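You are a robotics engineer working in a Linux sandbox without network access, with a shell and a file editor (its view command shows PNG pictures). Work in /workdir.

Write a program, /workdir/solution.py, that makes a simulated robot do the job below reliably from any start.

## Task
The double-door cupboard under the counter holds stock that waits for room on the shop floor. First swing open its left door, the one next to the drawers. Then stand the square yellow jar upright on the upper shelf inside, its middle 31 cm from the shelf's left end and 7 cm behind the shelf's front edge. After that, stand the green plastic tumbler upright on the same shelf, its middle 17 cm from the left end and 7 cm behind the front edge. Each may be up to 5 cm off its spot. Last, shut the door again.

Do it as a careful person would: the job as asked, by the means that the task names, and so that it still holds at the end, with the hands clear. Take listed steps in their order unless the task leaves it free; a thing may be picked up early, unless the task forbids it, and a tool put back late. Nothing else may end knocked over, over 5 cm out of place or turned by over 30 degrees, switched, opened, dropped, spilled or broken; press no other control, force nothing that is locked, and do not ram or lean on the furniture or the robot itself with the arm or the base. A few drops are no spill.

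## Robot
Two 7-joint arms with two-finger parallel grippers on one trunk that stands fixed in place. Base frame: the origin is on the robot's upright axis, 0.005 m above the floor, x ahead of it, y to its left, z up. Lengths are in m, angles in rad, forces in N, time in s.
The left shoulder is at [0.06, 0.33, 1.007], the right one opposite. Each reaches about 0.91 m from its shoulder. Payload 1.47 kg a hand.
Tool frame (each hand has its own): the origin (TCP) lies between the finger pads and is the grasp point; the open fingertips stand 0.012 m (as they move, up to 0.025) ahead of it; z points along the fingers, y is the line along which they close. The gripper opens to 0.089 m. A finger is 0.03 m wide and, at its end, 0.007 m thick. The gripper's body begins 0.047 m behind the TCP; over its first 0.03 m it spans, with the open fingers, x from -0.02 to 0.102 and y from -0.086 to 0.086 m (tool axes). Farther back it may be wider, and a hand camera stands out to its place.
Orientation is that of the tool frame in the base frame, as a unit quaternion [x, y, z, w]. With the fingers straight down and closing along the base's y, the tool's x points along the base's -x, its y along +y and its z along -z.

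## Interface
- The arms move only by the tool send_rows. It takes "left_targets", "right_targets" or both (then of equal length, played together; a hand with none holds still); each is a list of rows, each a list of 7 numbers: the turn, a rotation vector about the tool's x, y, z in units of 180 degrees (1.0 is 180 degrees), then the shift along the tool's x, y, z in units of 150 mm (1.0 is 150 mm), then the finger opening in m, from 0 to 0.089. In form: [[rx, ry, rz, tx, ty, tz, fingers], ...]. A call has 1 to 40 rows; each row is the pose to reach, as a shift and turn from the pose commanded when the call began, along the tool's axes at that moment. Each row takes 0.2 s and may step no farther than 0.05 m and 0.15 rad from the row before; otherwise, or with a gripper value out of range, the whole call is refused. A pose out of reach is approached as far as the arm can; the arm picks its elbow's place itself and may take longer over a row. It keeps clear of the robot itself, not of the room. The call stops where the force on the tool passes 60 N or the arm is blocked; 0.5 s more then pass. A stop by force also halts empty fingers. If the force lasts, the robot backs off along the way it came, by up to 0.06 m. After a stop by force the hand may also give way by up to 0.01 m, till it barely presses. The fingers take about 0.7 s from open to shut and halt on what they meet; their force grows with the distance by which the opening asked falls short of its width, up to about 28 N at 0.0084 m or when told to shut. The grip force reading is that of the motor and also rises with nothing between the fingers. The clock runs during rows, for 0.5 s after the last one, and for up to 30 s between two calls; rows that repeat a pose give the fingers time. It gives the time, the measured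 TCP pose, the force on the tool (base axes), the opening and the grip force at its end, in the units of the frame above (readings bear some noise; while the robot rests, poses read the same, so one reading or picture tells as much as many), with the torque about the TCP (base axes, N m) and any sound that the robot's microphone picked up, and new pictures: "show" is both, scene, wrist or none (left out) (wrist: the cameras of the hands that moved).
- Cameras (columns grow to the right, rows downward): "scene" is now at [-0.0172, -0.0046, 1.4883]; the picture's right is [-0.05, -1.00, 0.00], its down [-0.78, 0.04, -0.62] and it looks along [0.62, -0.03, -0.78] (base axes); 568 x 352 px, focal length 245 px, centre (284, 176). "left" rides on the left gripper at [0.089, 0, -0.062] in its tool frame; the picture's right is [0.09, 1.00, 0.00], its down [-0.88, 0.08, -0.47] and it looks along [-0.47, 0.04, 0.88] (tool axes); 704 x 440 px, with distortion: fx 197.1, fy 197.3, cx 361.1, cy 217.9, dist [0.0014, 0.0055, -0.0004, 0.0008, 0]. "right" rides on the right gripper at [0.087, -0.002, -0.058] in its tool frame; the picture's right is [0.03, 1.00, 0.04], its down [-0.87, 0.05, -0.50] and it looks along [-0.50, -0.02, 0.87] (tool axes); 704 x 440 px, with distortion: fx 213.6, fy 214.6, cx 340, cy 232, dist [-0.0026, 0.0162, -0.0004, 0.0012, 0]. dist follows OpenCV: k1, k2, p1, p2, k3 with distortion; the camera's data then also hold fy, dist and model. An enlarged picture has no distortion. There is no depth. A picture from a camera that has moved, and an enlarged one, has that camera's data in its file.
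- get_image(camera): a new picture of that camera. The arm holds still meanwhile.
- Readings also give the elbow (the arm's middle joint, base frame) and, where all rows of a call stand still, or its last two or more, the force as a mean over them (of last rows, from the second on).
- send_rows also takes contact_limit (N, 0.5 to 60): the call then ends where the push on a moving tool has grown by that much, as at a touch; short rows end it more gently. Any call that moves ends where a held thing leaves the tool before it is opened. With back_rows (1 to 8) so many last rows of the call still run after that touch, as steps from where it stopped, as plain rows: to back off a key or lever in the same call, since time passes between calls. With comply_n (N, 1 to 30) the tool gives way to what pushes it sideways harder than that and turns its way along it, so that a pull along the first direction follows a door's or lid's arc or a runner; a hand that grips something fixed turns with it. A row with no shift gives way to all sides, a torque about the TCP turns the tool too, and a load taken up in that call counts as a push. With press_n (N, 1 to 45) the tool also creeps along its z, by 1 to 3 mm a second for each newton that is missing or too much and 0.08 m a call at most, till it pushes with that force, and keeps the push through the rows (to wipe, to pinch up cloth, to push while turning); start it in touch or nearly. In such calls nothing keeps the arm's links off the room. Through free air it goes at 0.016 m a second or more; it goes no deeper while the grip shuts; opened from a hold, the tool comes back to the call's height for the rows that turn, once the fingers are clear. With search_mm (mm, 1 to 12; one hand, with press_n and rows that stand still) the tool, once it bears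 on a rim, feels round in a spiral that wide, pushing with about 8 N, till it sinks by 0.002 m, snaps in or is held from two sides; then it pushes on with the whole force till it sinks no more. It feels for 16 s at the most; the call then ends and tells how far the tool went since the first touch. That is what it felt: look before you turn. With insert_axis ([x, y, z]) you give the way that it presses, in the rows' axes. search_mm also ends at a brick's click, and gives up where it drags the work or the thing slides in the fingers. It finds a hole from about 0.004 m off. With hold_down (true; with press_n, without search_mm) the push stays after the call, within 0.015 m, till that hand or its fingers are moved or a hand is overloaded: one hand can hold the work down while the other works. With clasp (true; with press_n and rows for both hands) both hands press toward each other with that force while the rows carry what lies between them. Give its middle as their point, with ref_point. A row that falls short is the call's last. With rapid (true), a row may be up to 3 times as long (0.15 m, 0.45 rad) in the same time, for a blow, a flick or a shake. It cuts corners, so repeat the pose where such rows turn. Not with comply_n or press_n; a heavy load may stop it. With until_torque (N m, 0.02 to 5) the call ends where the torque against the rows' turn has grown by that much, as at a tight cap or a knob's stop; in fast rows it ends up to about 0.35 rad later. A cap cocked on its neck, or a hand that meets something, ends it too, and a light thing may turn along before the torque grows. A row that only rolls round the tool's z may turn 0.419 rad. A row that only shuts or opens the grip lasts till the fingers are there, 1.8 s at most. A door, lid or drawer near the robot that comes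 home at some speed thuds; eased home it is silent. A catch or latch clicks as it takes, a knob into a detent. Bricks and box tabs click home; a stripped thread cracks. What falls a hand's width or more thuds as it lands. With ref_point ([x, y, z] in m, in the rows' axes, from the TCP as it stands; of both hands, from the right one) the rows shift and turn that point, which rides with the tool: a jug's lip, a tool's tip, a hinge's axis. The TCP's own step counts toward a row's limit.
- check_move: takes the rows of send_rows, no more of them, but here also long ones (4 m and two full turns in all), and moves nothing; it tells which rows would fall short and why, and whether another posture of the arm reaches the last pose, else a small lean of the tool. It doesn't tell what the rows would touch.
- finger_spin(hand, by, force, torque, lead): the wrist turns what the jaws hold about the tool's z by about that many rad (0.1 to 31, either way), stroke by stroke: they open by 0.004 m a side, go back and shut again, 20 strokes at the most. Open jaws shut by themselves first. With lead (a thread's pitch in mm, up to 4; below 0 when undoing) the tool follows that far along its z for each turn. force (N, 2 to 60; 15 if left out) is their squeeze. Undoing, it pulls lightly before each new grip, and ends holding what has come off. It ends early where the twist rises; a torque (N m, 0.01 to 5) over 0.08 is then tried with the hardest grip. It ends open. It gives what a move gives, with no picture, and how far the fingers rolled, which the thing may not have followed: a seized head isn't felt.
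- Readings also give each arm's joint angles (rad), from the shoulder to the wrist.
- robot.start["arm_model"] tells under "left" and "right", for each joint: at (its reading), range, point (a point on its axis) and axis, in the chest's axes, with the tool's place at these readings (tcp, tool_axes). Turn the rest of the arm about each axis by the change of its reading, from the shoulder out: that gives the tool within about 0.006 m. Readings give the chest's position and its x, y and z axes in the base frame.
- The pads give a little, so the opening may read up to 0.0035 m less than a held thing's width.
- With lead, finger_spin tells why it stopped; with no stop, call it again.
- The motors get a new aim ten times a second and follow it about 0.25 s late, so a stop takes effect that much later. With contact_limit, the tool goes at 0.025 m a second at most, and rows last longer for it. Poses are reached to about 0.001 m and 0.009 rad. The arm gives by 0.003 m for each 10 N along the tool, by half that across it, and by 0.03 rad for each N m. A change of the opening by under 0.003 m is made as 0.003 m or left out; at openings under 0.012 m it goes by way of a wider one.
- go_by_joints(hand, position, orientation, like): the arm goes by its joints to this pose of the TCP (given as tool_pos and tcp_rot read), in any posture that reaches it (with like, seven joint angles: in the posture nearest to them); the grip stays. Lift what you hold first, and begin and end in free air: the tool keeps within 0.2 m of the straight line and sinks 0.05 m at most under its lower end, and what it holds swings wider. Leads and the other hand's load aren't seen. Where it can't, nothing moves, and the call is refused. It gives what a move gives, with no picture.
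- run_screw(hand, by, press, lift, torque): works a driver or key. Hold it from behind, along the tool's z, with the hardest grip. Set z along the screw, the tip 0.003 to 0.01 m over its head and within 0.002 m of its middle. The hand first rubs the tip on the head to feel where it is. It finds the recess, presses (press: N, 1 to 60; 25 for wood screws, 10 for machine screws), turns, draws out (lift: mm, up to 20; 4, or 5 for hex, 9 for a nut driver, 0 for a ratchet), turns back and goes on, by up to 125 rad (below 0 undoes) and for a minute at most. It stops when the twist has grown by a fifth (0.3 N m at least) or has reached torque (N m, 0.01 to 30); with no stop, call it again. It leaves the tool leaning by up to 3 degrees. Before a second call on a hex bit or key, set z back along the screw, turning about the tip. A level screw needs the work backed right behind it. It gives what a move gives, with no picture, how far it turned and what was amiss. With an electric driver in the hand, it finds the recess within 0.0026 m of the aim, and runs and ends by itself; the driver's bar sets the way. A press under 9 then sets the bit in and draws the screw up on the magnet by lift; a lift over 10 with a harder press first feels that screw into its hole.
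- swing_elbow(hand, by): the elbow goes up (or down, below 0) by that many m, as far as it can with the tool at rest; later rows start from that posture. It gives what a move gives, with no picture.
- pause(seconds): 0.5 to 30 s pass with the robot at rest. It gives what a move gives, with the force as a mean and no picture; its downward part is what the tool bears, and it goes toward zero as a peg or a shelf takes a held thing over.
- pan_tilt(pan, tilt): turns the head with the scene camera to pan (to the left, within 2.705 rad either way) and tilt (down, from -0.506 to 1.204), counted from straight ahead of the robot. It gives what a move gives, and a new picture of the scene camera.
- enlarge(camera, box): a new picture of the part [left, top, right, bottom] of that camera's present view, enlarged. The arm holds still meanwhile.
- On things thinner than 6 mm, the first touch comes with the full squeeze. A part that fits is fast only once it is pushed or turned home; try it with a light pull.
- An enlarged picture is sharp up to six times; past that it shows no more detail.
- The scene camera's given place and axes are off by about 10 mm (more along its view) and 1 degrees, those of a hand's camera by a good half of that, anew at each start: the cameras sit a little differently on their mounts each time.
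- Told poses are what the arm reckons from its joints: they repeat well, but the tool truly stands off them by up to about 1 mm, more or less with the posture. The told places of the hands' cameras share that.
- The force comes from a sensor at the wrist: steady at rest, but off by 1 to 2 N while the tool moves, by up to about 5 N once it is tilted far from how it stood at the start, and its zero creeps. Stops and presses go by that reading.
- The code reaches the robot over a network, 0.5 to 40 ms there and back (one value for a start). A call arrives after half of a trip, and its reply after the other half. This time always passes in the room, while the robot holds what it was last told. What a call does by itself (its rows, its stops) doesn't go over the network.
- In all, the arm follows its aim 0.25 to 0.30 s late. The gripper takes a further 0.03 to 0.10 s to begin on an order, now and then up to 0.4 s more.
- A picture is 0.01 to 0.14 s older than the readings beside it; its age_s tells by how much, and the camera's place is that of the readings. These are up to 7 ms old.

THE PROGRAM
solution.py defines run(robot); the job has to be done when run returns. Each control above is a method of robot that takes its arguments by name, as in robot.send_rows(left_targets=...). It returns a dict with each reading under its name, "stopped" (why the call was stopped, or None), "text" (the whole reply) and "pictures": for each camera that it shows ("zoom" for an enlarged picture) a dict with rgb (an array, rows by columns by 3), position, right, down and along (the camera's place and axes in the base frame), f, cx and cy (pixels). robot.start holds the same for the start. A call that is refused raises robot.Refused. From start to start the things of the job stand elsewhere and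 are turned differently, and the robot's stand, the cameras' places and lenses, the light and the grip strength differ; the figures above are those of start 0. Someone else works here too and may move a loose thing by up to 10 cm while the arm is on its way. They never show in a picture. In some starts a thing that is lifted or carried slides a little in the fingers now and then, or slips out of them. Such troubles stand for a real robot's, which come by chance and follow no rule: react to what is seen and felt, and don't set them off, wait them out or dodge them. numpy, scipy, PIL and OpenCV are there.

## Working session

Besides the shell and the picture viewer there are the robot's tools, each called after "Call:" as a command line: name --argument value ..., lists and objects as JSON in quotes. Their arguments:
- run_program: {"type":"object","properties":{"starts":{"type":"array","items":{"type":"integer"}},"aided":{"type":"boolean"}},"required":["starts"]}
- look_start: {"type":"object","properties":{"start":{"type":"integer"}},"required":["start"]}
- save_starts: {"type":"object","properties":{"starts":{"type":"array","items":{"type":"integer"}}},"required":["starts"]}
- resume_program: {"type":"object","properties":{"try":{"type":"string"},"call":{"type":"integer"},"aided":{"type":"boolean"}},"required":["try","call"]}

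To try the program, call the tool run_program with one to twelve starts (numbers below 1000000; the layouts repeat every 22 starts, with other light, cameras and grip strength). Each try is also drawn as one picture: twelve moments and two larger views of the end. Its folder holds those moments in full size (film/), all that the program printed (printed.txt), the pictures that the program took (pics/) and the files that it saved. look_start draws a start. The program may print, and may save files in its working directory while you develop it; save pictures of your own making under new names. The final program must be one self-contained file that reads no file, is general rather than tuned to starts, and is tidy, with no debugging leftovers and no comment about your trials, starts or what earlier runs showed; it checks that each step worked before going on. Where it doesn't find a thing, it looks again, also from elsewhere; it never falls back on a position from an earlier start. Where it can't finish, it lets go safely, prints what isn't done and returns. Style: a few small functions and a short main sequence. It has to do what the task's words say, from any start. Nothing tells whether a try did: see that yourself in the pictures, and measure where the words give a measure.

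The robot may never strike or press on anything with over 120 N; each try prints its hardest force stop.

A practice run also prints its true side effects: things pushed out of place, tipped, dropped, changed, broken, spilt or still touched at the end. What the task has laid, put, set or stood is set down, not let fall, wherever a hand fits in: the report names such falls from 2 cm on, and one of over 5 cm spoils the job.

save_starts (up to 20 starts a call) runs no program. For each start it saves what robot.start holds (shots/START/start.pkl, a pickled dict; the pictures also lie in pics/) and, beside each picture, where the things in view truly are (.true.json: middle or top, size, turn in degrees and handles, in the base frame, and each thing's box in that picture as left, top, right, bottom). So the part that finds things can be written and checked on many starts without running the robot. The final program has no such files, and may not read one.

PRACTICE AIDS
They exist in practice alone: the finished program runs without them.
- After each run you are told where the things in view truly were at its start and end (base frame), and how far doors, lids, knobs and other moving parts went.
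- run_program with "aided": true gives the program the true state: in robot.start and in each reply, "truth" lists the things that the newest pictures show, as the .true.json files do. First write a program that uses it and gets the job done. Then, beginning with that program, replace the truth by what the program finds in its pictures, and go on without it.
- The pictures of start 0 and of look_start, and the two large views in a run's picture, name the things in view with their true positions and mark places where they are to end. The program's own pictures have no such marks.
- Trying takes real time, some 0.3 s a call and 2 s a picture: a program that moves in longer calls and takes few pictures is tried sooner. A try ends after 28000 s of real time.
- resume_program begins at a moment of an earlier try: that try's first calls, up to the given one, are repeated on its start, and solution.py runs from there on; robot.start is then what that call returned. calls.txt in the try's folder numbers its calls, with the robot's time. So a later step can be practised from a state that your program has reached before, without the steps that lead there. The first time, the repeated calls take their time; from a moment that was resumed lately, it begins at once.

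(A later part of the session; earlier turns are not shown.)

```bash
cd /workdir/dev && wc -l p*.py && cat p1_arm.py p2_plan.py
```

```text
   85 p1_arm.py
  249 p2_plan.py
  113 p3_body.py
  358 p4_eyes.py
   23 p4_truth.py
  302 p5_job.py
   56 p9_log.py
 1186 total
"""Open the cupboard's left door, stand the jar and the tumbler on the upper shelf, shut the door.

Cupboard frame: the origin is on the left door's hinge, level with the counter top;
x runs to the right along the front, y into the cupboard, z up.
"""
from dataclasses import dataclass, replace

import cv2
import numpy as np
from scipy.interpolate import interp1d
from scipy.ndimage import gaussian_filter, map_coordinates, maximum_filter, maximum_filter1d, median_filter
from scipy.optimize import least_squares
from scipy.spatial.transform import Rotation

HANDS = ("right", "left")
UP = np.array([0.0, 0.0, 1.0])
OPEN = 0.089

# The arm's links as capsules: (joints that move it, one end, other end, radius),
# measured from the shoulder with the arm folded as in FOLDED.
FOLDED = np.array([0, 0, 0, np.pi, 0, 0, 0])
LINKS = [
    (0, (0, 0, -.24), (0, 0, -.13), .060),
    (1, (0, 0, -.06), (0, -.01, -.005), .055),
    (2, (0, .075, 0), (0, .075, .11), .050),
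    (2, (0, 0, .115), (0, 0, .17), .048),
    (3, (0, 0, .235), (.052, .005, .293), .046),
    (4, (.052, -.07, .293), (.13, -.065, .235), .043),
    (4, (.13, 0, .23), (.13, 0, .115), .043),
    (5, (.13, -.02, .065), (.13, -.055, .025), .036),
    (5, (.13, -.06, -.015), (.13, -.06, -.05), .042),
    (6, (.13, 0, -.05), (.17, 0, -.05), .045),
    (6, (.206, 0, -.04), (.206, 0, -.12), .043),
]
# The gripper's body and camera as balls in the tool frame: (x, y, z, radius).
PALM = [(0, 0, -.135, .044), (0, .02, -.10, .038), (0, -.02, -.10, .038), (0, .022, -.068, .025),
        (0, -.022, -.068, .025), (.055, 0, -.105, .016), (.089, 0, -.068, .024)]


def turn_z(angle):
    return Rotation.from_rotvec(np.multiply.outer(angle, UP)).as_matrix()


def unit(v):
    return v / np.linalg.norm(v, axis=-1, keepdims=True)


def finger_balls(opening):
    """Both fingers as balls in the tool frame, the two tips last."""
    half, ahead = opening / 2, .013 * (1 - (opening / OPEN) ** 2)
    finger = [(half + .024, ahead - .06, .02), (half + .006, ahead - .028, .017),
              (half + .002, ahead - .001, .015)]
    return [(0, side * y, z, r) for y, z, r in finger for side in (1, -1)]


class Arm:
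    """Kinematics and shape of one arm, for many postures at once."""

    def __init__(self, start, hand):
        model, chest = start["arm_model"][hand], np.array(start["chest position"])
        self.low, self.high = np.array(model["range"]).T
        self.zero, self.axes = np.array(model["at"]), unit(np.array(model["axis"]))
        self.points = model["point"] + chest
        self.tcp, self.tool = model["tcp"] + chest, np.array(model["tool_axes"]).T
        self.signs = np.array([-1, 1, -1, 1, -1, 1, -1]) if hand == "left" else np.ones(7)
        mirror = [1, self.signs[0], 1]
        rot, shift = (a[0] for a in self.frames(FOLDED[None]))
        balls = [(k, rot[k].T @ (self.points[0] + p * mirror - shift[k]), r) for k, a, b, r in LINKS
                 for p in np.linspace(a, b, 2 + int(np.linalg.norm(np.subtract(a, b)) / .06))]
        self.link, self.centres, self.radii = (np.array(column) for column in zip(*balls))

    def frames(self, q):
        turns = Rotation.from_rotvec(((q - self.zero)[..., None] * self.axes).reshape(-1, 3))
        turns = turns.as_matrix().reshape(-1, 7, 3, 3)
        rot, shift = [np.tile(np.eye(3), (len(q), 1, 1))], [np.zeros((len(q), 3))]
        for k, point in enumerate(self.points):
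            rot.append(rot[k] @ turns[:, k])
            shift.append(shift[k] + (rot[k] - rot[k + 1]) @ point)
        return np.stack(rot, 1), np.stack(shift, 1)

    def forward(self, q):
        """The tool's position and axes, and the centres of the links' balls."""
        rot, shift = self.frames(np.atleast_2d(q))
        centres = np.einsum("nbij,bj->nbi", rot[:, self.link], self.centres) + shift[:, self.link]
        return rot[:, 7] @ self.tcp + shift[:, 7], rot[:, 7] @ self.tool, centres


# ---------------------------------------------------------------- the room

DOOR_WIDTH, DOOR_THICKNESS = .447, .018
HANDLE = np.array([.402, -.040, -.153])
SHELF_CORNER = np.array([.021, .034, -.380])
SPOTS = {"jar": SHELF_CORNER + [.31, .07, 0], "tumbler": SHELF_CORNER + [.17, .07, 0]}

# Boxes (low corner, high corner) in the base frame, the cupboard frame and the door's frame.
TRUNK = {"plate": ((-.25, -.48, .68), (.18, .48, .74)), "mast": ((-.16, -.07, 0), (-.02, .07, 1.6)),
         "head": ((-.16, -.1, 1.4), (.04, .1, 1.6)), "pedestal": ((-.1, -.1, 0), (.1, .1, .7))}
FURNITURE = {
    "counter": ((-2, -.025, -.055), (.92, .7, 0)),
    "drawers": ((-2, 0, -1), (.021, .7, 0)),
    "drawer pulls": ((-.38, -.035, -.6), (-.24, 0, 0)),
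    "right door": ((.449, 0, -1), (.9, .7, 0)),
    "right handle": ((.485, -.047, -.23), (.505, 0, -.075)),
    "shelf": ((0, .018, -1), (.9, .7, -.38)),
    "stock": ((0, .19, -1), (.9, .7, 0)),
    "wall": ((1.12, -3, -1), (2, 1, 2)),
    "scale": ((.565, .245, 0), (1.2, .7, .16)),
    "plates": ((-.45, .23, 0), (.1, .7, .04)),
    "jug": ((.07, .29, 0), (.26, .7, .2)),
    "basket": ((-2, .25, 0), (-.33, .7, .35)),
    "back row": ((-2, .47, 0), (2, .8, 2)),
}
DOOR = {"door": ((0, 0, -.76), (DOOR_WIDTH, DOOR_THICKNESS, -.03)),
        "handle": ((.393, -.047, -.23), (.411, 0, -.075))}


@dataclass
class Frame:
    origin: np.ndarray
    turn: float

    def to_base(self, point, door=0.0):
        """A point of the cupboard, or of its door when that is open by the given angle."""
        return self.origin + (turn_z(self.turn - door) @ np.asarray(point)[..., None])[..., 0]

    def from_base(self, points, door=0.0):
        return (points - self.origin) @ turn_z(self.turn - door)


@dataclass
class Thing:
    foot: np.ndarray
    width: float
    height: float
    turn: float = 0.0

    @property
    def top(self):
        return self.foot + self.height * UP


def box_gap(points, low, high):
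    x, y, z = (np.maximum(a - points[..., k], points[..., k] - b) for k, (a, b) in enumerate(zip(low, high)))
    outside = np.sqrt(np.maximum(x, 0) ** 2 + np.maximum(y, 0) ** 2 + np.maximum(z, 0) ** 2)
    return outside + np.minimum(np.maximum(np.maximum(x, y), z), 0)


def ball_gaps(a, a_radii, b, b_radii):
    """The gap from each ball of a to the nearest ball of b."""
    squares = (a * a).sum(-1)[..., None] + (b * b).sum(-1)[..., None, :] - 2 * a @ np.swapaxes(b, -1, -2)
    return (np.sqrt(np.maximum(squares, 0)) - b_radii).min(-1) - a_radii


class Room:
    """What is known of the surroundings."""

    def __init__(self):
        self.cupboard, self.door, self.things = None, 0.0, {}

    def gaps(self, points, door):
        """The distance from the points to each obstacle, by its name."""
        groups = [(points, TRUNK)]
        if self.cupboard is None:
            groups.append((points, {"unknown": ((.25, -2, 0), (2, 2, 1.03))}))
        else:
            groups += [(self.cupboard.from_base(points), FURNITURE), (self.cupboard.from_base(points, door), DOOR)]
        for name, thing in self.things.items():
            half = thing.width / 2
            groups.append((Frame(thing.foot, thing.turn).from_base(points),
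                           {name: ((-half, -half, 0), (half, half, thing.height))}))
        return {name: box_gap(local, *box) for local, boxes in groups for name, box in boxes.items()}


# ---------------------------------------------------------------- planning

def tool_axes(heading, pitch):
    """Level jaws, the camera on top, the fingers pitched down from the heading."""
    c, s = np.cos(pitch), np.sin(pitch)
    return turn_z(heading) @ np.array([[s, 0, c], [0, -1, 0], [c, 0, -s]])


@dataclass
class Goal:
    """Points for the tool to pass, and how it should be turned on the way."""
    points: np.ndarray
    heading: float
    pitch: float
    back: tuple = (0.0,)           # how far the TCP stays behind each point, along the fingers
    firm: tuple = (30, 30, .5)     # how much the pitch, level jaws and the heading matter
    steady: float = 20.0           # how much it matters that the tool doesn't turn
    opening: float = OPEN
    door: np.ndarray = None        # the door's angle at each point, if it moves
    touch: tuple = ()              # the obstacles that the fingers may touch

    def misses(self, tcp, axes):
        return tcp + np.reshape(self.back, (-1, 1)) * axes[..., 2] - self.points

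    def errors(self, tcp, axes):
        wanted, (pitch, level, heading) = tool_axes(self.heading, self.pitch), self.firm
        return np.concatenate([300 * self.misses(tcp, axes),
                               (axes - wanted)[..., 2, :] * [pitch, level, pitch],
                               (axes - wanted)[..., :2, 1] * heading], -1)


@dataclass
class Plan:
    hand: str
    goal: Goal
    path: np.ndarray
    cost: float


def optimise(paths, terms, low, high, pinned=()):
    """Gauss-Newton on several joint paths at once; returns them with their costs.

    terms(q) gives the errors of each posture, and features that should change little along a path.
    """
    count, steps, _ = paths.shape
    change = np.diff(np.eye(steps), axis=0)
    couplings = np.eye(steps), change.T @ change
    inertia = np.diag(np.repeat([1e12 if k in pinned else 1 for k in range(steps)], 7))
    nudges = 1e-5 * np.eye(8, 7, -1)[:, None, None]
    for damping in np.r_[np.ones(15), np.geomspace(1, 300, 25)]:
        hessian, slope = damping * inertia, 0
        for values, coupling in zip(terms(paths + nudges), couplings):
            jacobian = np.moveaxis(values[1:] - values[0], 0, 2) / 1e-5
            flat = jacobian.reshape(count, 7 * steps, -1)
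            hessian = hessian + flat @ flat.transpose(0, 2, 1) * np.kron(coupling, np.ones((7, 7)))
            slope = slope + jacobian @ (coupling @ values[0])[..., None]
        step = np.linalg.solve(hessian, -slope.reshape(count, -1, 1)).reshape(paths.shape)
        longest = np.abs(step).max((1, 2), keepdims=True)
        paths = np.clip(paths + step * .5 / np.maximum(longest, .5), low, high)
    errors, features = terms(paths)
    return paths, (errors ** 2).sum(2).mean(1) + (np.diff(features, axis=1) ** 2).sum((1, 2)) / steps


class Planner:
    """Finds joint paths for one arm that keep clear of the room, of itself and of the other arm."""

    random = np.random.default_rng(0)

    def __init__(self, hand, arm, room, other, load):
        self.hand, self.arm, self.room, self.other, self.load = hand, arm, room, other, load
        self.low, self.high = arm.low + .06, arm.high - .06
        self.low[3], self.high[5] = .55, 2.2

    def survey(self, q, opening, door=None, touch=()):
        """The tool's pose in each posture, and the free space round each ball of the arm."""
        tcp, axes, links = (a.reshape(q.shape[:-1] + a.shape[1:]) for a in self.arm.forward(q.reshape(-1, 7)))
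        hand = np.array(self.load + PALM + finger_balls(opening))
        centres = np.concatenate([links, tcp[..., None, :] + hand[:, :3] @ np.swapaxes(axes, -1, -2)], -2)
        radii = np.r_[self.arm.radii + .01, hand[:, 3]]
        fixed, upper, lower = np.searchsorted(self.arm.link, [2, 4, 5])
        gaps = ball_gaps(centres[..., fixed:, :], radii[fixed:] + .02, *self.other)
        own = ball_gaps(centres[..., lower:, :], radii[lower:], centres[..., :upper, :], radii[:upper])
        gaps[..., lower - fixed:] = np.minimum(gaps[..., lower - fixed:], own)
        for name, gap in self.room.gaps(centres[..., fixed:, :], self.room.door if door is None else door).items():
            if name in touch:
                gap[..., -(4 if name in DOOR else len(hand)):] = 1.0
            gaps = np.minimum(gaps, gap - radii[fixed:])
        return tcp, axes, gaps

    def discomfort(self, q, gaps):
        near_end = np.maximum(.25 - np.minimum(q - self.low, self.high - q), 0)
        return np.concatenate([20 * np.maximum(.03 - gaps, 0), 100 * np.maximum(.01 - gaps, 0),
                               3 * near_end, .2 * q[..., 2::2]], -1)

    def seeds(self, point, count):
        offset = point - self.arm.points[0]
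        q = self.random.uniform([-.6, -.3, -.8, 1.2, -1.2, -1.2, -.8], [.6, 1.2, .8, 2.7, 1.2, .8, .8], (count, 7))
        q[:, 0] += np.arctan2(offset[1], offset[0])
        return q * self.arm.signs

    def follow(self, goal, like=None):
        """The best path through the goal's points, in postures like the given ones or in any; else None."""
        def terms(q):
            tcp, axes, gaps = self.survey(q, goal.opening, goal.door, goal.touch)
            return (np.concatenate([goal.errors(tcp, axes), self.discomfort(q, gaps)], -1),
                    np.concatenate([1.5 * q, goal.steady * axes.reshape(q.shape[:-1] + (9,))], -1))

        if (np.linalg.norm(goal.points - self.arm.points[0], axis=1) - goal.back).max() > .91:
            return None
        seeds = self.seeds(goal.points.mean(0), 8)[:, None] if like is None else like
        paths, costs = optimise(seeds + np.zeros((1, len(goal.points), 7)), terms, self.low, self.high)
        tcp, axes, gaps = self.survey(paths, goal.opening, goal.door, goal.touch)
        good = (gaps.min((1, 2)) > .003) & (np.abs(goal.misses(tcp, axes)).max((1, 2)) < .002)
        good &= np.abs(np.diff(paths, axis=1)).max((1, 2), initial=0) < .7
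        best = np.argmin(np.where(good, costs, np.inf))
        return Plan(self.hand, goal, paths[best], costs[best]) if good[best] else None

    def route(self, start, end, opening):
        """Postures that lead from start to end by straight joint moves; a load is kept upright."""
        tcp, axes, gaps = self.survey(np.array([start, end]), opening)
        upright, least = axes[1, 2], np.minimum(gaps.min(0) - .004, .012)

        def terms(q):
            tcp, axes, gaps = self.survey(q, opening)
            tilt = (axes[..., 2, :] - upright) * (15 if self.load else 0)
            return np.concatenate([tilt, self.discomfort(q, gaps - .015)], -1), np.concatenate([4 * q, 15 * tcp], -1)

        def straight(a, b):
            tcp, axes, gaps = self.survey(np.linspace(a, b, 3 + int(np.abs(a - b).max() / .03)), opening)
            bulge = tcp - np.linspace(tcp[0], tcp[-1], len(tcp))
            tilt = np.abs(axes[:, 2] - upright).max() if self.load else 0
            return (gaps > least).all() and np.abs(bulge).max() < .04 and tilt < .08

        def corners(path):
            if len(path) == 1:
                return []
            far = next((k for k in range(len(path) - 1, 0, -1) if straight(path[0], path[k])), None)
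            rest = far and corners(path[far:])
            return None if rest is None else [path[far]] + rest

        if straight(start, end):
            return [end]
        for via in self.detours(start, end):
            path = np.vstack([np.linspace(start, via, 10, endpoint=False), np.linspace(via, end, 11)])
            found = corners(optimise(path[None], terms, self.low, self.high, pinned=(0, 20))[0][0])
            if found:
                return found
        return None

    def detours(self, start, end):
        """Postures to try half way: the middle, then ones with the hand raised over the furniture."""
        middle = (start + end) / 2
        yield middle
        tcp, axes, _ = self.arm.forward(np.array([start, end]))
        for _ in range(8):
            offset = tcp[0] + self.random.uniform(0, 1) * (tcp[1] - tcp[0]) - self.arm.points[0]
            heading = np.arctan2(offset[1], offset[0]) + self.random.uniform(-.3, .3)
            point = self.arm.points[0] + turn_z(heading) @ self.random.uniform([.35, 0, -.05], [.55, 0, .2])
            plan = self.follow(Goal(point[None], heading, -np.arcsin(axes[1, 2, 2])), middle)
            if plan:
                yield plan.path[0]
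```

```bash
cd /workdir/dev && cat p3_body.py p9_log.py build.sh lib.py
```

```text
# ---------------------------------------------------------------- moving

REST = np.array([0, -1.1, 0, 2.75, 0, .4, 0])


class Trouble(Exception):
    """A step did not work."""


@dataclass
class Load:
    """A thing in a hand: the jaws' opening on it, and its shape as balls in the tool frame."""
    name: str
    thing: Thing
    opening: float
    balls: list


class Body:
    """The robot: its latest readings, what its hands hold, and its moves."""

    def __init__(self, robot, room):
        self.robot, self.room, self.reading = robot, room, dict(robot.start)
        self.arms = {hand: Arm(robot.start, hand) for hand in HANDS}
        self.grip, self.loads = dict.fromkeys(HANDS, OPEN), {}

    def call(self, control, **arguments):
        try:
            reply = getattr(self.robot, control)(**arguments)
        except self.robot.Refused as refusal:
            raise Trouble(f"{control} was refused: {refusal}") from refusal
        self.reading.update(reply)
        return reply

    def pose(self, hand):
        axes = Rotation.from_quat(self.reading[hand + "_tcp_rot"]).as_matrix()
        return np.array(self.reading[hand + "_tool_pos"]), axes

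    def joints(self, hand):
        return np.array(self.reading[hand + "_joint angles"])

    def opening(self, hand):
        return self.reading[hand + "_opening"]

    def holds(self, hand):
        return hand in self.loads and self.opening(hand) > .6 * self.loads[hand].opening

    def balls(self, hand):
        tcp, axes, links = (a[0] for a in self.arms[hand].forward(self.joints(hand)))
        gripper = np.array(PALM + finger_balls(self.opening(hand)))
        return np.vstack([links, tcp + gripper[:, :3] @ axes.T]), np.r_[self.arms[hand].radii, gripper[:, 3]]

    def planner(self, hand, laden=True):
        load = self.loads[hand].balls if laden and self.holds(hand) else []
        return Planner(hand, self.arms[hand], self.room, self.balls(HANDS[1 - HANDS.index(hand)]), load)

    def go(self, hand, q):
        tcp, axes, _ = self.arms[hand].forward(q)
        stopped = self.call("go_by_joints", hand=hand, position=tcp[0].tolist(), like=q.tolist(),
                            orientation=Rotation.from_matrix(axes[0]).as_quat().tolist())["stopped"]
        if stopped:
            raise Trouble(stopped)

    def travel(self, hand, q):
        """Go through free air to a posture."""
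        if np.abs(self.joints(hand) - q).max() < .02:
            return
        route = self.planner(hand).route(self.joints(hand), q, self.opening(hand))
        if route is None:
            raise Trouble(f"there is no clear way for the {hand} arm")
        for corner in route:
            self.go(hand, corner)

    def turn_aside(self, swing, pan, tilt):
        """Swing the resting arms to the left as far as there is room, and turn the head."""
        for hand in HANDS:
            sweep = np.linspace(self.joints(hand), REST + swing * self.arms[hand].signs * np.eye(7)[0], 12)
            clear = np.minimum.accumulate(self.planner(hand).survey(sweep, OPEN)[2].min(1)) > .01
            if clear.any():
                self.travel(hand, sweep[clear][-1])
        self.call("pan_tilt", pan=pan, tilt=min(tilt, 1.2))

    def glide(self, hand, position, axes, step=.02, **options):
        """Move in a straight line to a pose; returns why it stopped early, or None."""
        tcp, tool = self.pose(hand)
        turn, shift = Rotation.from_matrix(tool.T @ axes).as_rotvec(), (position - tcp) @ tool
        count = min(1 + int(max(np.linalg.norm(shift) / step, np.linalg.norm(turn) / .1)), 40)
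        rows = [np.r_[share * turn / np.pi, share * shift / .15, self.grip[hand]].tolist()
                for share in np.arange(1, count + 1) / count]
        return self.call("send_rows", **{hand + "_targets": rows}, **options)["stopped"]

    def shift(self, hand, offset, step=.02, **options):
        tcp, axes = self.pose(hand)
        return self.glide(hand, tcp + offset, axes, step, **options)

    def trace(self, hand, path, step=.02, **options):
        """Glide along planned postures, and bring the elbow back to the plan where it strays."""
        for q, tcp, axes in zip(path, *self.arms[hand].forward(path)[:2]):
            stopped = self.glide(hand, tcp, axes, step, **options)
            if stopped:
                raise Trouble(stopped)
            if np.abs(self.joints(hand) - q).max() > .15:
                self.go(hand, q)

    def set_fingers(self, hand, opening):
        self.grip[hand] = opening
        self.call("send_rows", **{hand + "_targets": [[0, 0, 0, 0, 0, 0, opening]] * 2})


def cheapest(plans):
    return min(filter(None, plans), key=lambda plan: plan.cost, default=None)


# ---- development logging
import pickle as _pickle, time as _time, traceback as _tb
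np.set_printoptions(precision=3, suppress=True, linewidth=200)
_plain_run = run
_log = open('log.txt', 'w')
def LOG(*a): print(*a, file=_log, flush=True)

class _Spy:
    def __init__(s, robot):
        s._r, s.start, s.Refused, s.n, s.last = robot, robot.start, robot.Refused, 0, robot.start
    def __getattr__(s, name):
        def call(**kw):
            try: r = getattr(s._r, name)(**kw)
            except s.Refused as x:
                print('REFUSED', name, x); LOG('REFUSED', name, kw, x); raise
            s.n += 1
            who = '/'.join(f.name for f in _tb.extract_stack()[-6:-1] if f.name not in ('run', '<module>', 'wrapped', '<lambda>', 'call', 'attempt'))
            if 't' in r: s.last = r
            if r.get('pictures'):
                _pickle.dump({**s.last, **r, 'who': who}, open('v%03d_%s.pkl' % (s.n, list(r['pictures'])[0]), 'wb'))
            h = kw.get('hand') or ('left' if 'left_targets' in kw else 'right' if 'right_targets' in kw else None)
            tr = ' '.join(('door %s' % t['now']) if 'left d' in t['name'] else '%s %s t%s' % (t['name'][0], t['centre'], t['tilt']) for t in r.get('truth', []) if t['name'] in ('square jar', 'plastic tumbler', 'left double base unit door'))
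            if h:
                extra = {k: v for k, v in r.items() if not k.startswith(('left', 'right', 'chest', 'head')) and k not in ('stopped', 'text', 't', 'truth', 'pictures')}
                dq = ' dq %.2f' % np.abs(np.array(kw['like'])-r[h+'_joint angles']).max() if 'like' in kw else ''
                LOG(s.n, r['t'], who, h[0], r[h+'_tool_pos'], 'q', np.round(r[h+'_joint angles'], 2).tolist(), 'F', r[h+'_contact_force'], 'o', r[h+'_opening'], r[h+'_finger_force'], dq, (r['stopped'] or '')[:75], extra or '', tr)
            else: LOG(s.n, who, name, kw, tr)
            return r
        return call

def _wrap(cls, name, fmt):
    f = getattr(cls, name)
    def wrapped(self, *a, **k):
        t = _time.time(); r = f(self, *a, **k); LOG('   ', name, fmt(self, a, r), '%.1fs' % (_time.time()-t)); return r
    setattr(cls, name, wrapped)
_wrap(Planner, 'follow', lambda s, a, r: (s.hand, a[0].touch, round(float(a[0].pitch), 2), None if a[0].door is None else int(np.degrees(a[0].door[-1])), r and round(float(r.cost), 2)))
_wrap(Planner, 'route', lambda s, a, r: (s.hand, r and len(r)))
_wrap(Eyes, 'locate', lambda s, a, r: (a[1], r and (r.foot, round(r.width, 4), round(r.height, 4), round(np.degrees(r.turn), 1))))
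_wrap(Eyes, 'refine_cupboard', lambda s, a, r: (r, s.room.cupboard, s.mounts.ravel().round(4).tolist()))
def _wrapf(name, fmt):
    f = globals()[name]
    def wrapped(*a, **k):
        r = f(*a, **k); LOG('   ', name, fmt(a, r)); return r
    globals()[name] = wrapped
_wrapf('fit_thing', lambda a, r: '%s %s q%.2f' % (a[1], r[0].foot, r[1]))
_wrapf('door_angle', lambda a, r: '%.1f -> %s' % (np.degrees(a[2]), r and round(float(np.degrees(r)), 1)))
_print = print
def print(*a, **k):
    if 'file' in k: return _print(*a, **k)
    _print(' '.join(map(str, a))[:110] if a[0] == 'Trouble:' else ' '.join(map(str, a))); LOG('!!!', *a)

def run(robot):
    try: _plain_run(_Spy(robot))
    except Exception: print(_tb.format_exc()[-600:])
cd /workdir/dev; cat p1_arm.py p2_plan.py p3_body.py p4_eyes.py p5_job.py $1 > ../solution.py; python3 -m py_compile ../solution.py; wc -l ../solution.py
import os,sys,glob,pickle,time,json
os.environ['OMP_NUM_THREADS']=os.environ['OPENBLAS_NUM_THREADS']='1'
from vis import truth,cupframe,save
for _f in ('p1_arm','p2_plan','p3_body','p4_eyes','p5_job'): exec(compile(open(f'/workdir/dev/{_f}.py').read(),f'/workdir/dev/{_f}.py','exec'))
np.set_printoptions(precision=3,suppress=True,linewidth=200)
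ST=pickle.load(open('/workdir/shots/0/start.pkl','rb'))
class _R: start=ST
BODY=Body(_R,Room())
def mkview(f,mounts,cam=None):
    d=pickle.load(open(f,'rb')); BODY.reading=d; cam=cam or list(d['pictures'])[0]
    v=View(cam,d['pictures'][cam],BODY,mounts); v.d=d; v.f=f; return v
def trueframe(s):
    o,y=cupframe(truth(s%22)); return Frame(o,y-np.pi/2)
def startof(run): return int(run.rstrip('/').split('start')[-1])
def files(run): return sorted(glob.glob(run+'/v*.pkl'))
def drawedges(v,E,vals,sc=1,gain=1):
    im=cv2.resize(np.uint8(np.clip(v.rgb*gain,0,255)),None,fx=sc,fy=sc)
    cv2.drawContours(im,cv2.findContours(np.uint8(cv2.resize(v.free,None,fx=sc,fy=sc)<.5),cv2.RETR_LIST,1)[0],-1,(0,0,255))
    for w,k,draw in E:
        if w is v:
            for p in (draw(vals).mean(0)+.5)*sc-.5: cv2.circle(im,tuple(np.int32(p.round()).tolist()),1,(255,0,0),-1)
    return im
TN={'jar':'square jar','tumbler':'plastic tumbler'}
def tr(v,name):
    t=[t for t in v.d['truth'] if t['name']==TN[name]]
    return t and Thing(np.r_[t[0]['centre'][:2],t[0]['foot_top_z'][0]],t[0]['size'][0],t[0]['size'][2],np.radians(t[0]['yaw']))
def crop(v,name,th,gain=1,z=1.3):
    vals=np.r_[th.foot,th.width,th.height,th.turn]; E=outline_edges(v,name,vals); p=E[2](vals).mean(0); c=p.mean(0); R=np.abs(p-c).max()*z+1
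    M=np.array([[100/R,0,100-c[0]*100/R],[0,100/R,100-c[1]*100/R]]); im=cv2.warpAffine(np.uint8(np.clip(v.rgb*gain,0,255)),M,(200,200))
    for a in p@M[:,:2]+M[:,2]: cv2.circle(im,tuple(np.int32(a.round()).tolist()),1,(255,0,0),-1)
    return im
```

```bash
cd /workdir/dev && cat p4_eyes.py
```

```text
# ---------------------------------------------------------------- seeing

CAMERAS = ("scene", "right", "left")
MOUNT_SPREAD = np.repeat([[.012, .02], [.007, .01], [.007, .01]], 3, axis=1)
COUNTER_HEIGHT, COUNTER_EDGE, DOOR_TOP, DOOR_BOTTOM = .9, -.0205, -.03, -.751
# Straight edges of the shut cupboard: (kind, one end, other end).
CUPBOARD_EDGES = {
    "counter front": ("step", (-.55, COUNTER_EDGE, -.002), (.88, COUNTER_EDGE, -.002)),
    "counter end": ("step", (.91, 0, 0), (.91, .2, 0)),
    "lower edge": ("step", (.02, 0, DOOR_BOTTOM), (.88, 0, DOOR_BOTTOM)),
    "left edge": ("step", (-.61, 0, -.08), (-.61, 0, -.72)),
    "right edge": ("step", (.8975, 0, -.08), (.8975, 0, -.72)),
    "hinge crack": ("crack", (-.004, 0, -.08), (-.004, 0, -.72)),
    "middle crack": ("crack", (.448, 0, -.08), (.448, 0, -.72)),
}
# Where things may stand: the counter top and the front of the shelf.
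SURFACES = [((-.3, 0, 0), (.9, .5, 0)), ((.05, .04, -.38), (.45, .25, -.38))]
PAD_HALF_WIDTH, PAD_TIP = .015, .011
# The strength of each kind of edge, from the log colours before, on and after it.
EDGE_KINDS = {
    "step": lambda before, on, after: np.linalg.norm(after - before, axis=-1),
    "crack": lambda before, on, after: (np.minimum(before, after) - on).sum(-1),
    "finger": lambda before, on, after: (np.exp(after) - np.exp(before)).mean(-1) / 100,
    "jar": lambda before, on, after: 2 * (np.exp(after @ [-.5, -.5, 1]) - np.exp(before @ [-.5, -.5, 1])),
    "tumbler": lambda before, on, after: (np.exp(after) - np.exp(before)) @ [.6, -.2, .6] / 60,
}


def grid(*ranges):
    return np.stack(np.meshgrid(*ranges, indexing="ij"), -1)


def pieces(a, b, count):
    """A line cut into short pieces: their beginnings and their ends."""
    points = np.linspace(a, b, count + 1)
    return np.array([points[:-1], points[1:]])


class View:
    """One picture, its camera, and the part of it that the robot's own arms cover."""

    def __init__(self, camera, picture, body, mounts):
        self.camera, self.mounts, self.index = camera, mounts, CAMERAS.index(camera)
        self.position = np.array(picture["position"])
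        self.axes = np.array([picture[key] for key in ("right", "down", "along")])
        self.focus = np.array([picture["f"], picture.get("fy", picture["f"])])
        self.centre = np.array([picture["cx"], picture["cy"]]) - .5
        self.lens = np.array(picture.get("dist", np.zeros(5)), float)
        self.rgb = cv2.GaussianBlur(np.float32(picture["rgb"]), (0, 0), .7)
        self.shade = np.log(self.rgb + 12)
        if camera in HANDS:
            self.tool, self.opening = body.pose(camera), body.opening(camera)
        self.free = self.uncovered(body)

    def project(self, points, mounts=None):
        mount = (self.mounts if mounts is None else mounts)[self.index]
        local = ((points - self.position) @ self.axes.T - mount[:3]) @ cv2.Rodrigues(mount[3:])[0]
        x, y = (np.clip(local[..., k] / np.maximum(local[..., 2], 1e-4), -9, 9) for k in (0, 1))
        k1, k2, p1, p2, k3 = self.lens
        r2 = np.minimum(x * x + y * y, 1.2 * ((self.centre / self.focus) ** 2).sum())
        gain = 1 + r2 * (k1 + r2 * (k2 + r2 * k3)) + 2 * (p1 * y + p2 * x)
        return np.stack([x * gain + p2 * r2, y * gain + p1 * r2], -1) * self.focus + self.centre

    def shows(self, points):
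        return sample(self.free, self.project(points)) > .99

    def uncovered(self, body):
        shapes = [grid(*np.linspace(*TRUNK["plate"], 8).T)] if self.camera == "scene" else []
        ball = unit(grid(*[[-1, -.4, .4, 1]] * 3))
        for hand in HANDS:
            if hand != self.camera:
                shapes += [centre + (radius + .012) * ball for centre, radius in zip(*body.balls(hand))]
                continue
            (tcp, axes), half = self.tool, self.opening / 2
            finger = grid([-.016, .016], [half - .001, half + .012], [-.035, .026 - .013 * (self.opening / OPEN) ** 2])
            linkage = grid([-.02, .02], [half - .005, .09], [-.07, -.032])
            shapes += [tcp + part * [1, side, 1] @ axes.T for part in (finger, linkage) for side in (1, -1)]
        free = np.ones(self.rgb.shape[:2], np.float32)
        for shape in shapes:
            ahead = shape[(shape - self.position) @ self.axes[2] > .01]
            if len(ahead) > 2:
                cv2.fillConvexPoly(free, cv2.convexHull(np.int32(self.project(ahead).round())), 0)
        return free


def sample(image, pixels):
    """An image's values at any array of pixels; zero outside it."""
    if image.ndim == 3:
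        return np.stack([sample(image[..., k], pixels) for k in range(image.shape[2])], -1)
    return map_coordinates(image, [pixels[..., 1], pixels[..., 0]], order=1)


def match_edge(view, kind, ends, reach):
    """Search across short pieces of an expected edge; returns where it is, its normals, and how sure that is."""
    middle, along = ends.mean(0), unit(ends[1] - ends[0] + 1e-9)
    normal = along[:, ::-1] * [1, -1]
    offsets = np.arange(-reach - 2, reach + 2.01, .25)
    pixels = middle[:, None] + offsets[:, None] * normal[:, None]
    profile = np.mean([sample(view.shade, pixels + k * along[:, None]) for k in (-3, -1.5, 0, 1.5, 3)], 0)
    span = 8 if kind == "crack" else 4
    response = EDGE_KINDS[kind](*(np.roll(profile, k, axis=1)[:, 8:-8] for k in (span, 0, -span)))
    peaks = response * (response >= maximum_filter1d(response, 5))
    best = (peaks * np.exp(-.5 * (offsets[8:-8] / reach) ** 2)).argmax(1)
    sure = np.clip(response[np.arange(len(best)), best] / .1 - .3, 0, 1)
    free = np.ones_like(view.free) if kind == "finger" else view.free
    return middle + offsets[8 + best, None] * normal, normal, sure * (sample(free, pixels).min(1) > .5)


def fit_edges(edges, guess, expected, spread, reaches):
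    """Adjust parameters until the edges that they draw lie on edges in the pictures.

    edges(parameters) lists (view, kind, draw), where draw(parameters) gives the pixels of an edge's pieces.
    Returns the parameters and, for each edge, how many of its pieces were matched.
    """
    def misses(values):
        return [((draw(values).mean(0) - found) * normal).sum(1) for draw, found, normal, _ in matches]

    def errors(values):
        tamed = [match[3] * miss / (1 + (miss / (.2 * reach)) ** 2) ** .35 for match, miss in zip(matches, misses(values))]
        return np.concatenate(tamed + [2 * (values - expected) / spread])

    for reach in reaches:
        matches = [(draw, *match_edge(view, kind, draw(guess), reach)) for view, kind, draw in edges(guess)]
        guess = least_squares(errors, guess, x_scale=spread, max_nfev=12).x
    return guess, [match[3] @ (np.abs(miss) < 1.5) for match, miss in zip(matches, misses(guess))]


def finger_edges(view):
    """The lower edges and the tips of a hand's own pads, drawn for any mount of its camera."""
    (tcp, axes), edges = view.tool, []
    for side in (1, -1):
        y = side * view.opening / 2
        ends = np.hstack([pieces((-PAD_HALF_WIDTH, y, -.025), (-PAD_HALF_WIDTH, y, PAD_TIP - .003), 12),
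                          pieces((.003 - PAD_HALF_WIDTH, y, PAD_TIP), (PAD_HALF_WIDTH - .003, y, PAD_TIP), 12)])
        edges.append(tcp + ends[::side] @ axes.T)
    return view, "finger", lambda values: view.project(np.hstack(edges), values[-18:].reshape(3, 6))


def cupboard_edge(view, name):
    """One edge of the cupboard, drawn for any place and turn of it and any mounts of the cameras."""
    kind, a, b = CUPBOARD_EDGES[name]
    ends = pieces(a, b, int(np.linalg.norm(np.subtract(a, b)) / .03))
    return view, kind, lambda values: view.project(Frame(values[:3], values[3]).to_base(ends), values[4:].reshape(3, 6))


def line_strengths(views, kind, lines):
    """How much of an edge the pictures show along each of many parallel lines, 4 mm apart."""
    total = 0
    for view in views:
        pixels = view.project(lines)
        shade, seen = sample(view.shade, pixels), sample(view.free, pixels) > .99
        response = EDGE_KINDS[kind](shade[:-4], shade[2:-2], shade[4:]) * seen[:-4] * seen[4:]
        total = total + maximum_filter1d(maximum_filter1d(np.clip(response - .04, 0, .15), 3, axis=0).sum(1), 11)
    return np.pad(gaussian_filter(total, 2), 2, mode="edge")


def search_cupboard(views):
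    """A first guess at the cupboard: its front from the level edges, then its hinge from the upright ones."""
    turns, depths, along = np.radians(np.arange(-170, -10)), np.arange(.3, 1.2, .004), np.arange(-1.2, 1.6, .004)

    def level(turn, y, z):
        lines = grid(along[::15], depths + y, [COUNTER_HEIGHT + z])[:, :, 0].swapaxes(0, 1)
        return line_strengths(views, "step", lines @ turn_z(turn).T)

    def upright(kind, x):
        return line_strengths(views, kind, front.to_base(grid(along + x, [0], np.linspace(-.08, -.72, 25))[:, 0]))

    fronts = np.array([level(turn, COUNTER_EDGE, 0) + level(turn, 0, DOOR_BOTTOM) for turn in turns])
    i, j = np.unravel_index(np.argmax(fronts - median_filter(fronts, (1, 61))), fronts.shape)
    front = Frame(turn_z(turns[i]) @ [0, depths[j], COUNTER_HEIGHT], turns[i])
    hinges = sum(upright(kind, a[0]) for kind, a, b in CUPBOARD_EDGES.values() if a[2] != b[2])
    drawer_pulls, plain_door = upright("step", -.31), maximum_filter1d(upright("step", .17), 45)
    return Frame(front.to_base([along[np.argmax(hinges + drawer_pulls - 2 * plain_door)], 0, 0]), front.turn)


# Each thing as convex parts made of rings: (share of its height, share of its width, roundness).
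SHAPES = {"jar": [[(0, .9, .25), (.04, 1, .25), (.78, 1, .25), (.83, .94, .35)],
                  [(.85, .79, 1), (.95, .835, 1), (.985, .835, 1), (1, .79, 1)]],
          "tumbler": [[(0, .68, 1), (.3, .88, 1), (.6, .96, 1), (1, 1, 1)]]}
USUAL_SIZE = {"jar": (.08, .118), "tumbler": (.078, .11)}
TINTS = {"jar": lambda r, g, b: np.minimum(r, g) - b, "tumbler": lambda r, g, b: 2 * (g - np.maximum(r, b))}


def surface(part, thing, count=48):
    """Points on the rings of one part of a thing."""
    around = turn_z((np.arange(count) + .5) * 2 * np.pi / count)[:, :, 0]
    rings = [thing.width / 2 * width * (roundness * around + (1 - roundness) * np.sign(around))
             + thing.height * height * UP for height, width, roundness in part]
    return np.vstack(rings) @ turn_z(thing.turn).T + thing.foot


def likeness(views, name, thing, feet):
    """How well the pictures show the thing's colour and a rough outline of it on each of the feet, from 0 to 1."""
    shape = np.vstack([surface(part, replace(thing, foot=0), 12) for part in SHAPES[name]])
    around = turn_z(np.arange(20) * np.pi / 10)[:, :2, 0]
    coloured, outlined, shown = 0, 0, 4
    for view in views:
        pixels = view.project(feet[..., None, :] + shape)
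        outline = np.take_along_axis(pixels, (pixels @ around.T).argmax(-2)[..., None], -2)
        middle = pixels.mean(-2, keepdims=True)
        rings = middle + np.multiply.outer([.2, .5, .8, 1.25], outline - middle)
        shade, seen = sample(view.shade, rings), (sample(view.free, rings) > .99).all(0)
        if seen.any():
            shade -= np.median(shade[3, seen] - shade[3, seen].mean(-1, keepdims=True), axis=0)
        coloured += (np.clip(TINTS[name](*np.moveaxis(shade[:3], -1, 0)) * 2 - .2, 0, 1).mean(0) * seen).sum(-1)
        outlined += (np.clip(EDGE_KINDS[name](shade[2], None, shade[3]) * 2, 0, 1) * seen).sum(-1)
        shown += seen.sum(-1)
    return gaussian_filter(np.sqrt(coloured / shown) * outlined / shown, .7)


def outline_edges(view, name, guess):
    """The pieces of a thing's outline in one picture, drawn for any place, size and turn."""
    def corners(values):
        return view.project(np.vstack([surface(part, Thing(values[:3], *values[3:])) for part in SHAPES[name]]))

    pixels, blends = np.float32(corners(guess)), []
    parts = np.split(np.arange(len(pixels)), len(SHAPES[name]))
    hulls = [part[cv2.convexHull(pixels[part], returnPoints=False)[:, 0]] for part in parts]
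    for hull in hulls:
        loop = np.r_[hull, hull[0]]
        lengths = np.r_[0, np.cumsum(np.linalg.norm(np.diff(pixels[loop], axis=0), axis=1) + .001)]
        stops = interp1d(lengths / lengths[-1], np.eye(len(pixels))[loop], axis=0)(np.linspace(0, 1, 61))
        blends += [(a, b) for a, b in zip(stops, stops[1:]) if all(
            other is hull or cv2.pointPolygonTest(pixels[other], tuple((a + b) / 2 @ pixels), False) < 0
            for other in hulls)]
    blends = np.swapaxes(blends, 0, 1)
    return view, name, lambda values: blends @ corners(values)


def fit_thing(views, name, thing, size_spread):
    """Fit a thing's outline to the pictures; returns it with the share of its outline that was matched."""
    def edges(values):
        return [outline_edges(view, name, values) for view in views]

    reach = max(view.focus[0] * .015 / np.linalg.norm(thing.top - view.position) for view in views)
    reaches, spread = np.geomspace(max(reach, 6), 3, 4), np.array([.1, .1, .001, size_spread, 1.3 * size_spread, 3])
    fits = []
    for turn in thing.turn + np.radians([0, 18, -18, 36, -36] if name == "jar" else [0]):
        guess = np.r_[thing.foot, thing.width, thing.height, turn]
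        fits.append(fit_edges(edges, guess, guess, spread, reaches))
    values, matched = max(fits, key=lambda fit: sum(fit[1]))
    shown = sum(sample(view.free, draw(values).mean(0)).sum() for view, _, draw in edges(values))
    return Thing(values[:3], *values[3:]), sum(matched) / max(shown, 40)


def fit_cupboard(views, cupboard):
    """Fit the cupboard and the cameras' mounts together; returns both, or None if its main edges don't show."""
    fingers = [finger_edges(view) for view in views if view.camera in HANDS and view.opening > OPEN - .003]
    chosen = [(name, view) for name, (_, a, _) in CUPBOARD_EDGES.items() for view in views
              if a[2] > DOOR_TOP or cupboard.from_base(view.position)[1] < -.1]
    edges = [cupboard_edge(view, name) for name, view in chosen] + fingers
    guess = np.r_[cupboard.origin, cupboard.turn, views[0].mounts.ravel()]
    expected = np.r_[cupboard.origin[:2], COUNTER_HEIGHT, cupboard.turn, np.zeros(18)]
    spread = np.r_[.1, .1, .01, .1, MOUNT_SPREAD.ravel()]
    values, matched = fit_edges(lambda _: edges, guess, expected, spread, (12, 8, 5, 3))
    for needed in ("counter front", "hinge crack", "middle crack"):
        if sum(count for (name, _), count in zip(chosen, matched) if name == needed) < 12:
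            return None
    return Frame(values[:3], values[3]), values[4:].reshape(3, 6)


def edge_support(view, kind, ends):
    """How many of an edge's pieces lie on an edge in the picture, and how many are in view."""
    pixels = view.project(ends)
    found, _, sure = match_edge(view, kind, pixels, 2)
    return sure @ np.exp(-.4 * ((found - pixels.mean(0)) ** 2).sum(1)), view.shows(ends.mean(0)).sum()


def door_angle(view, cupboard, expected):
    """How far the door is open in a picture, or None if that doesn't show."""
    def support(angle):
        near = DOOR_THICKNESS * (cupboard.from_base(view.position, angle)[1] > 0)
        far = DOOR_THICKNESS - near
        ends = np.hstack([pieces((.06, near, DOOR_TOP), (DOOR_WIDTH, near, DOOR_TOP), 8),
                          pieces((.06, far, DOOR_TOP), (DOOR_WIDTH, far, DOOR_TOP), 8),
                          pieces((DOOR_WIDTH, far, DOOR_TOP), (DOOR_WIDTH, far, DOOR_BOTTOM), 20),
                          pieces((DOOR_WIDTH, near, DOOR_BOTTOM), (.06, near, DOOR_BOTTOM), 16)])
        return edge_support(view, "step", cupboard.to_base(ends, angle))[0]

    matched, shown = edge_support(view, "crack", cupboard.to_base(pieces(*CUPBOARD_EDGES["middle crack"][1:], 20)))
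    if matched > .5 * max(shown, 10):
        return 0.0
    angles = np.radians(np.arange(11, 115, .5))
    scores = np.array([support(angle) for angle in angles]) + 6 * (np.abs(angles - expected) < .06)
    return angles[scores.argmax()] if scores.max() > 22 else None


class Eyes:
    """Looks for things, and enters what it finds in the room."""

    def __init__(self, body):
        self.body, self.room = body, body.room
        self.mounts = np.zeros((3, 6))
        self.cupboard_views, self.sizes = [], {}

    def look(self, *cameras):
        return [View(camera, self.body.call("get_image", camera=camera)["pictures"][camera], self.body, self.mounts)
                for camera in cameras]

    def look_around(self, what, find, *cameras):
        """Call find on new pictures, with the arms and the head turned elsewhere each time, until it succeeds."""
        pan, tilt = self.body.reading["head pan, tilt"]
        found = find(self.look(*cameras))
        for swing, nod in [(-.5, -.1), (.5, -.1), (-.9, .1), (.9, .1)]:
            if not found:
                self.body.turn_aside(swing, pan + swing / 3, tilt + nod)
                found = find(self.look(*cameras))
                self.body.turn_aside(0, pan, tilt)
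        if not found:
            raise Trouble(f"the {what} is not to be seen")

    def find_cupboard(self):
        def find(views):
            fingers = [finger_edges(view) for view in views if view.camera in HANDS]
            self.mounts.flat = fit_edges(lambda _: fingers, np.zeros(18), 0, MOUNT_SPREAD.ravel(), (40, 20, 8, 3))[0]
            return self.refine_cupboard(views, search_cupboard(self.cupboard_views + views))
        self.look_around("cupboard", find, *CAMERAS)

    def refine_cupboard(self, views, guess):
        self.cupboard_views += views
        fit = fit_cupboard(self.cupboard_views, guess)
        if fit:
            self.room.cupboard, self.mounts[:] = fit
        return bool(fit)

    def find_door(self):
        def find(views):
            angle = door_angle(views[0], self.room.cupboard, self.room.door)
            if angle is not None and (angle == 0 or abs(angle - self.room.door) > .06):
                self.room.door = angle
            return angle is not None
        self.look_around("door", find, "scene")
        return self.room.door

    def find_thing(self, name):
        self.look_around(name, lambda views: self.locate(views, name), *CAMERAS)

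    def locate(self, views, name):
        """The thing as it stands on the counter or the shelf in these pictures, or None."""
        model, candidates = Thing(None, *self.sizes.get(name, USUAL_SIZE[name])), []
        for low, high in SURFACES:
            feet = self.room.cupboard.to_base(grid(*map(np.arange, low, np.add(high, .001), [.008] * 3))[:, :, 0])
            scores = likeness(views, name, model, feet)
            peaks = (scores == maximum_filter(scores, 9)) & (scores > .3)
            candidates += zip(scores[peaks], feet[peaks])
        best, needed = None, .55
        for _, foot in sorted(candidates, key=lambda candidate: -candidate[0])[:4]:
            guess = replace(model, foot=foot)
            showing = [view for view in views if view.shows(surface(SHAPES[name][0], guess)).mean() > .2]
            if showing and needed < .75:
                thing, matched = fit_thing(showing, name, guess, .002 if name in self.sizes else .006)
                if matched > needed:
                    best, needed = thing, matched
        if best:
            self.room.things[name], self.sizes[name] = best, (best.width, best.height)
        return best
```

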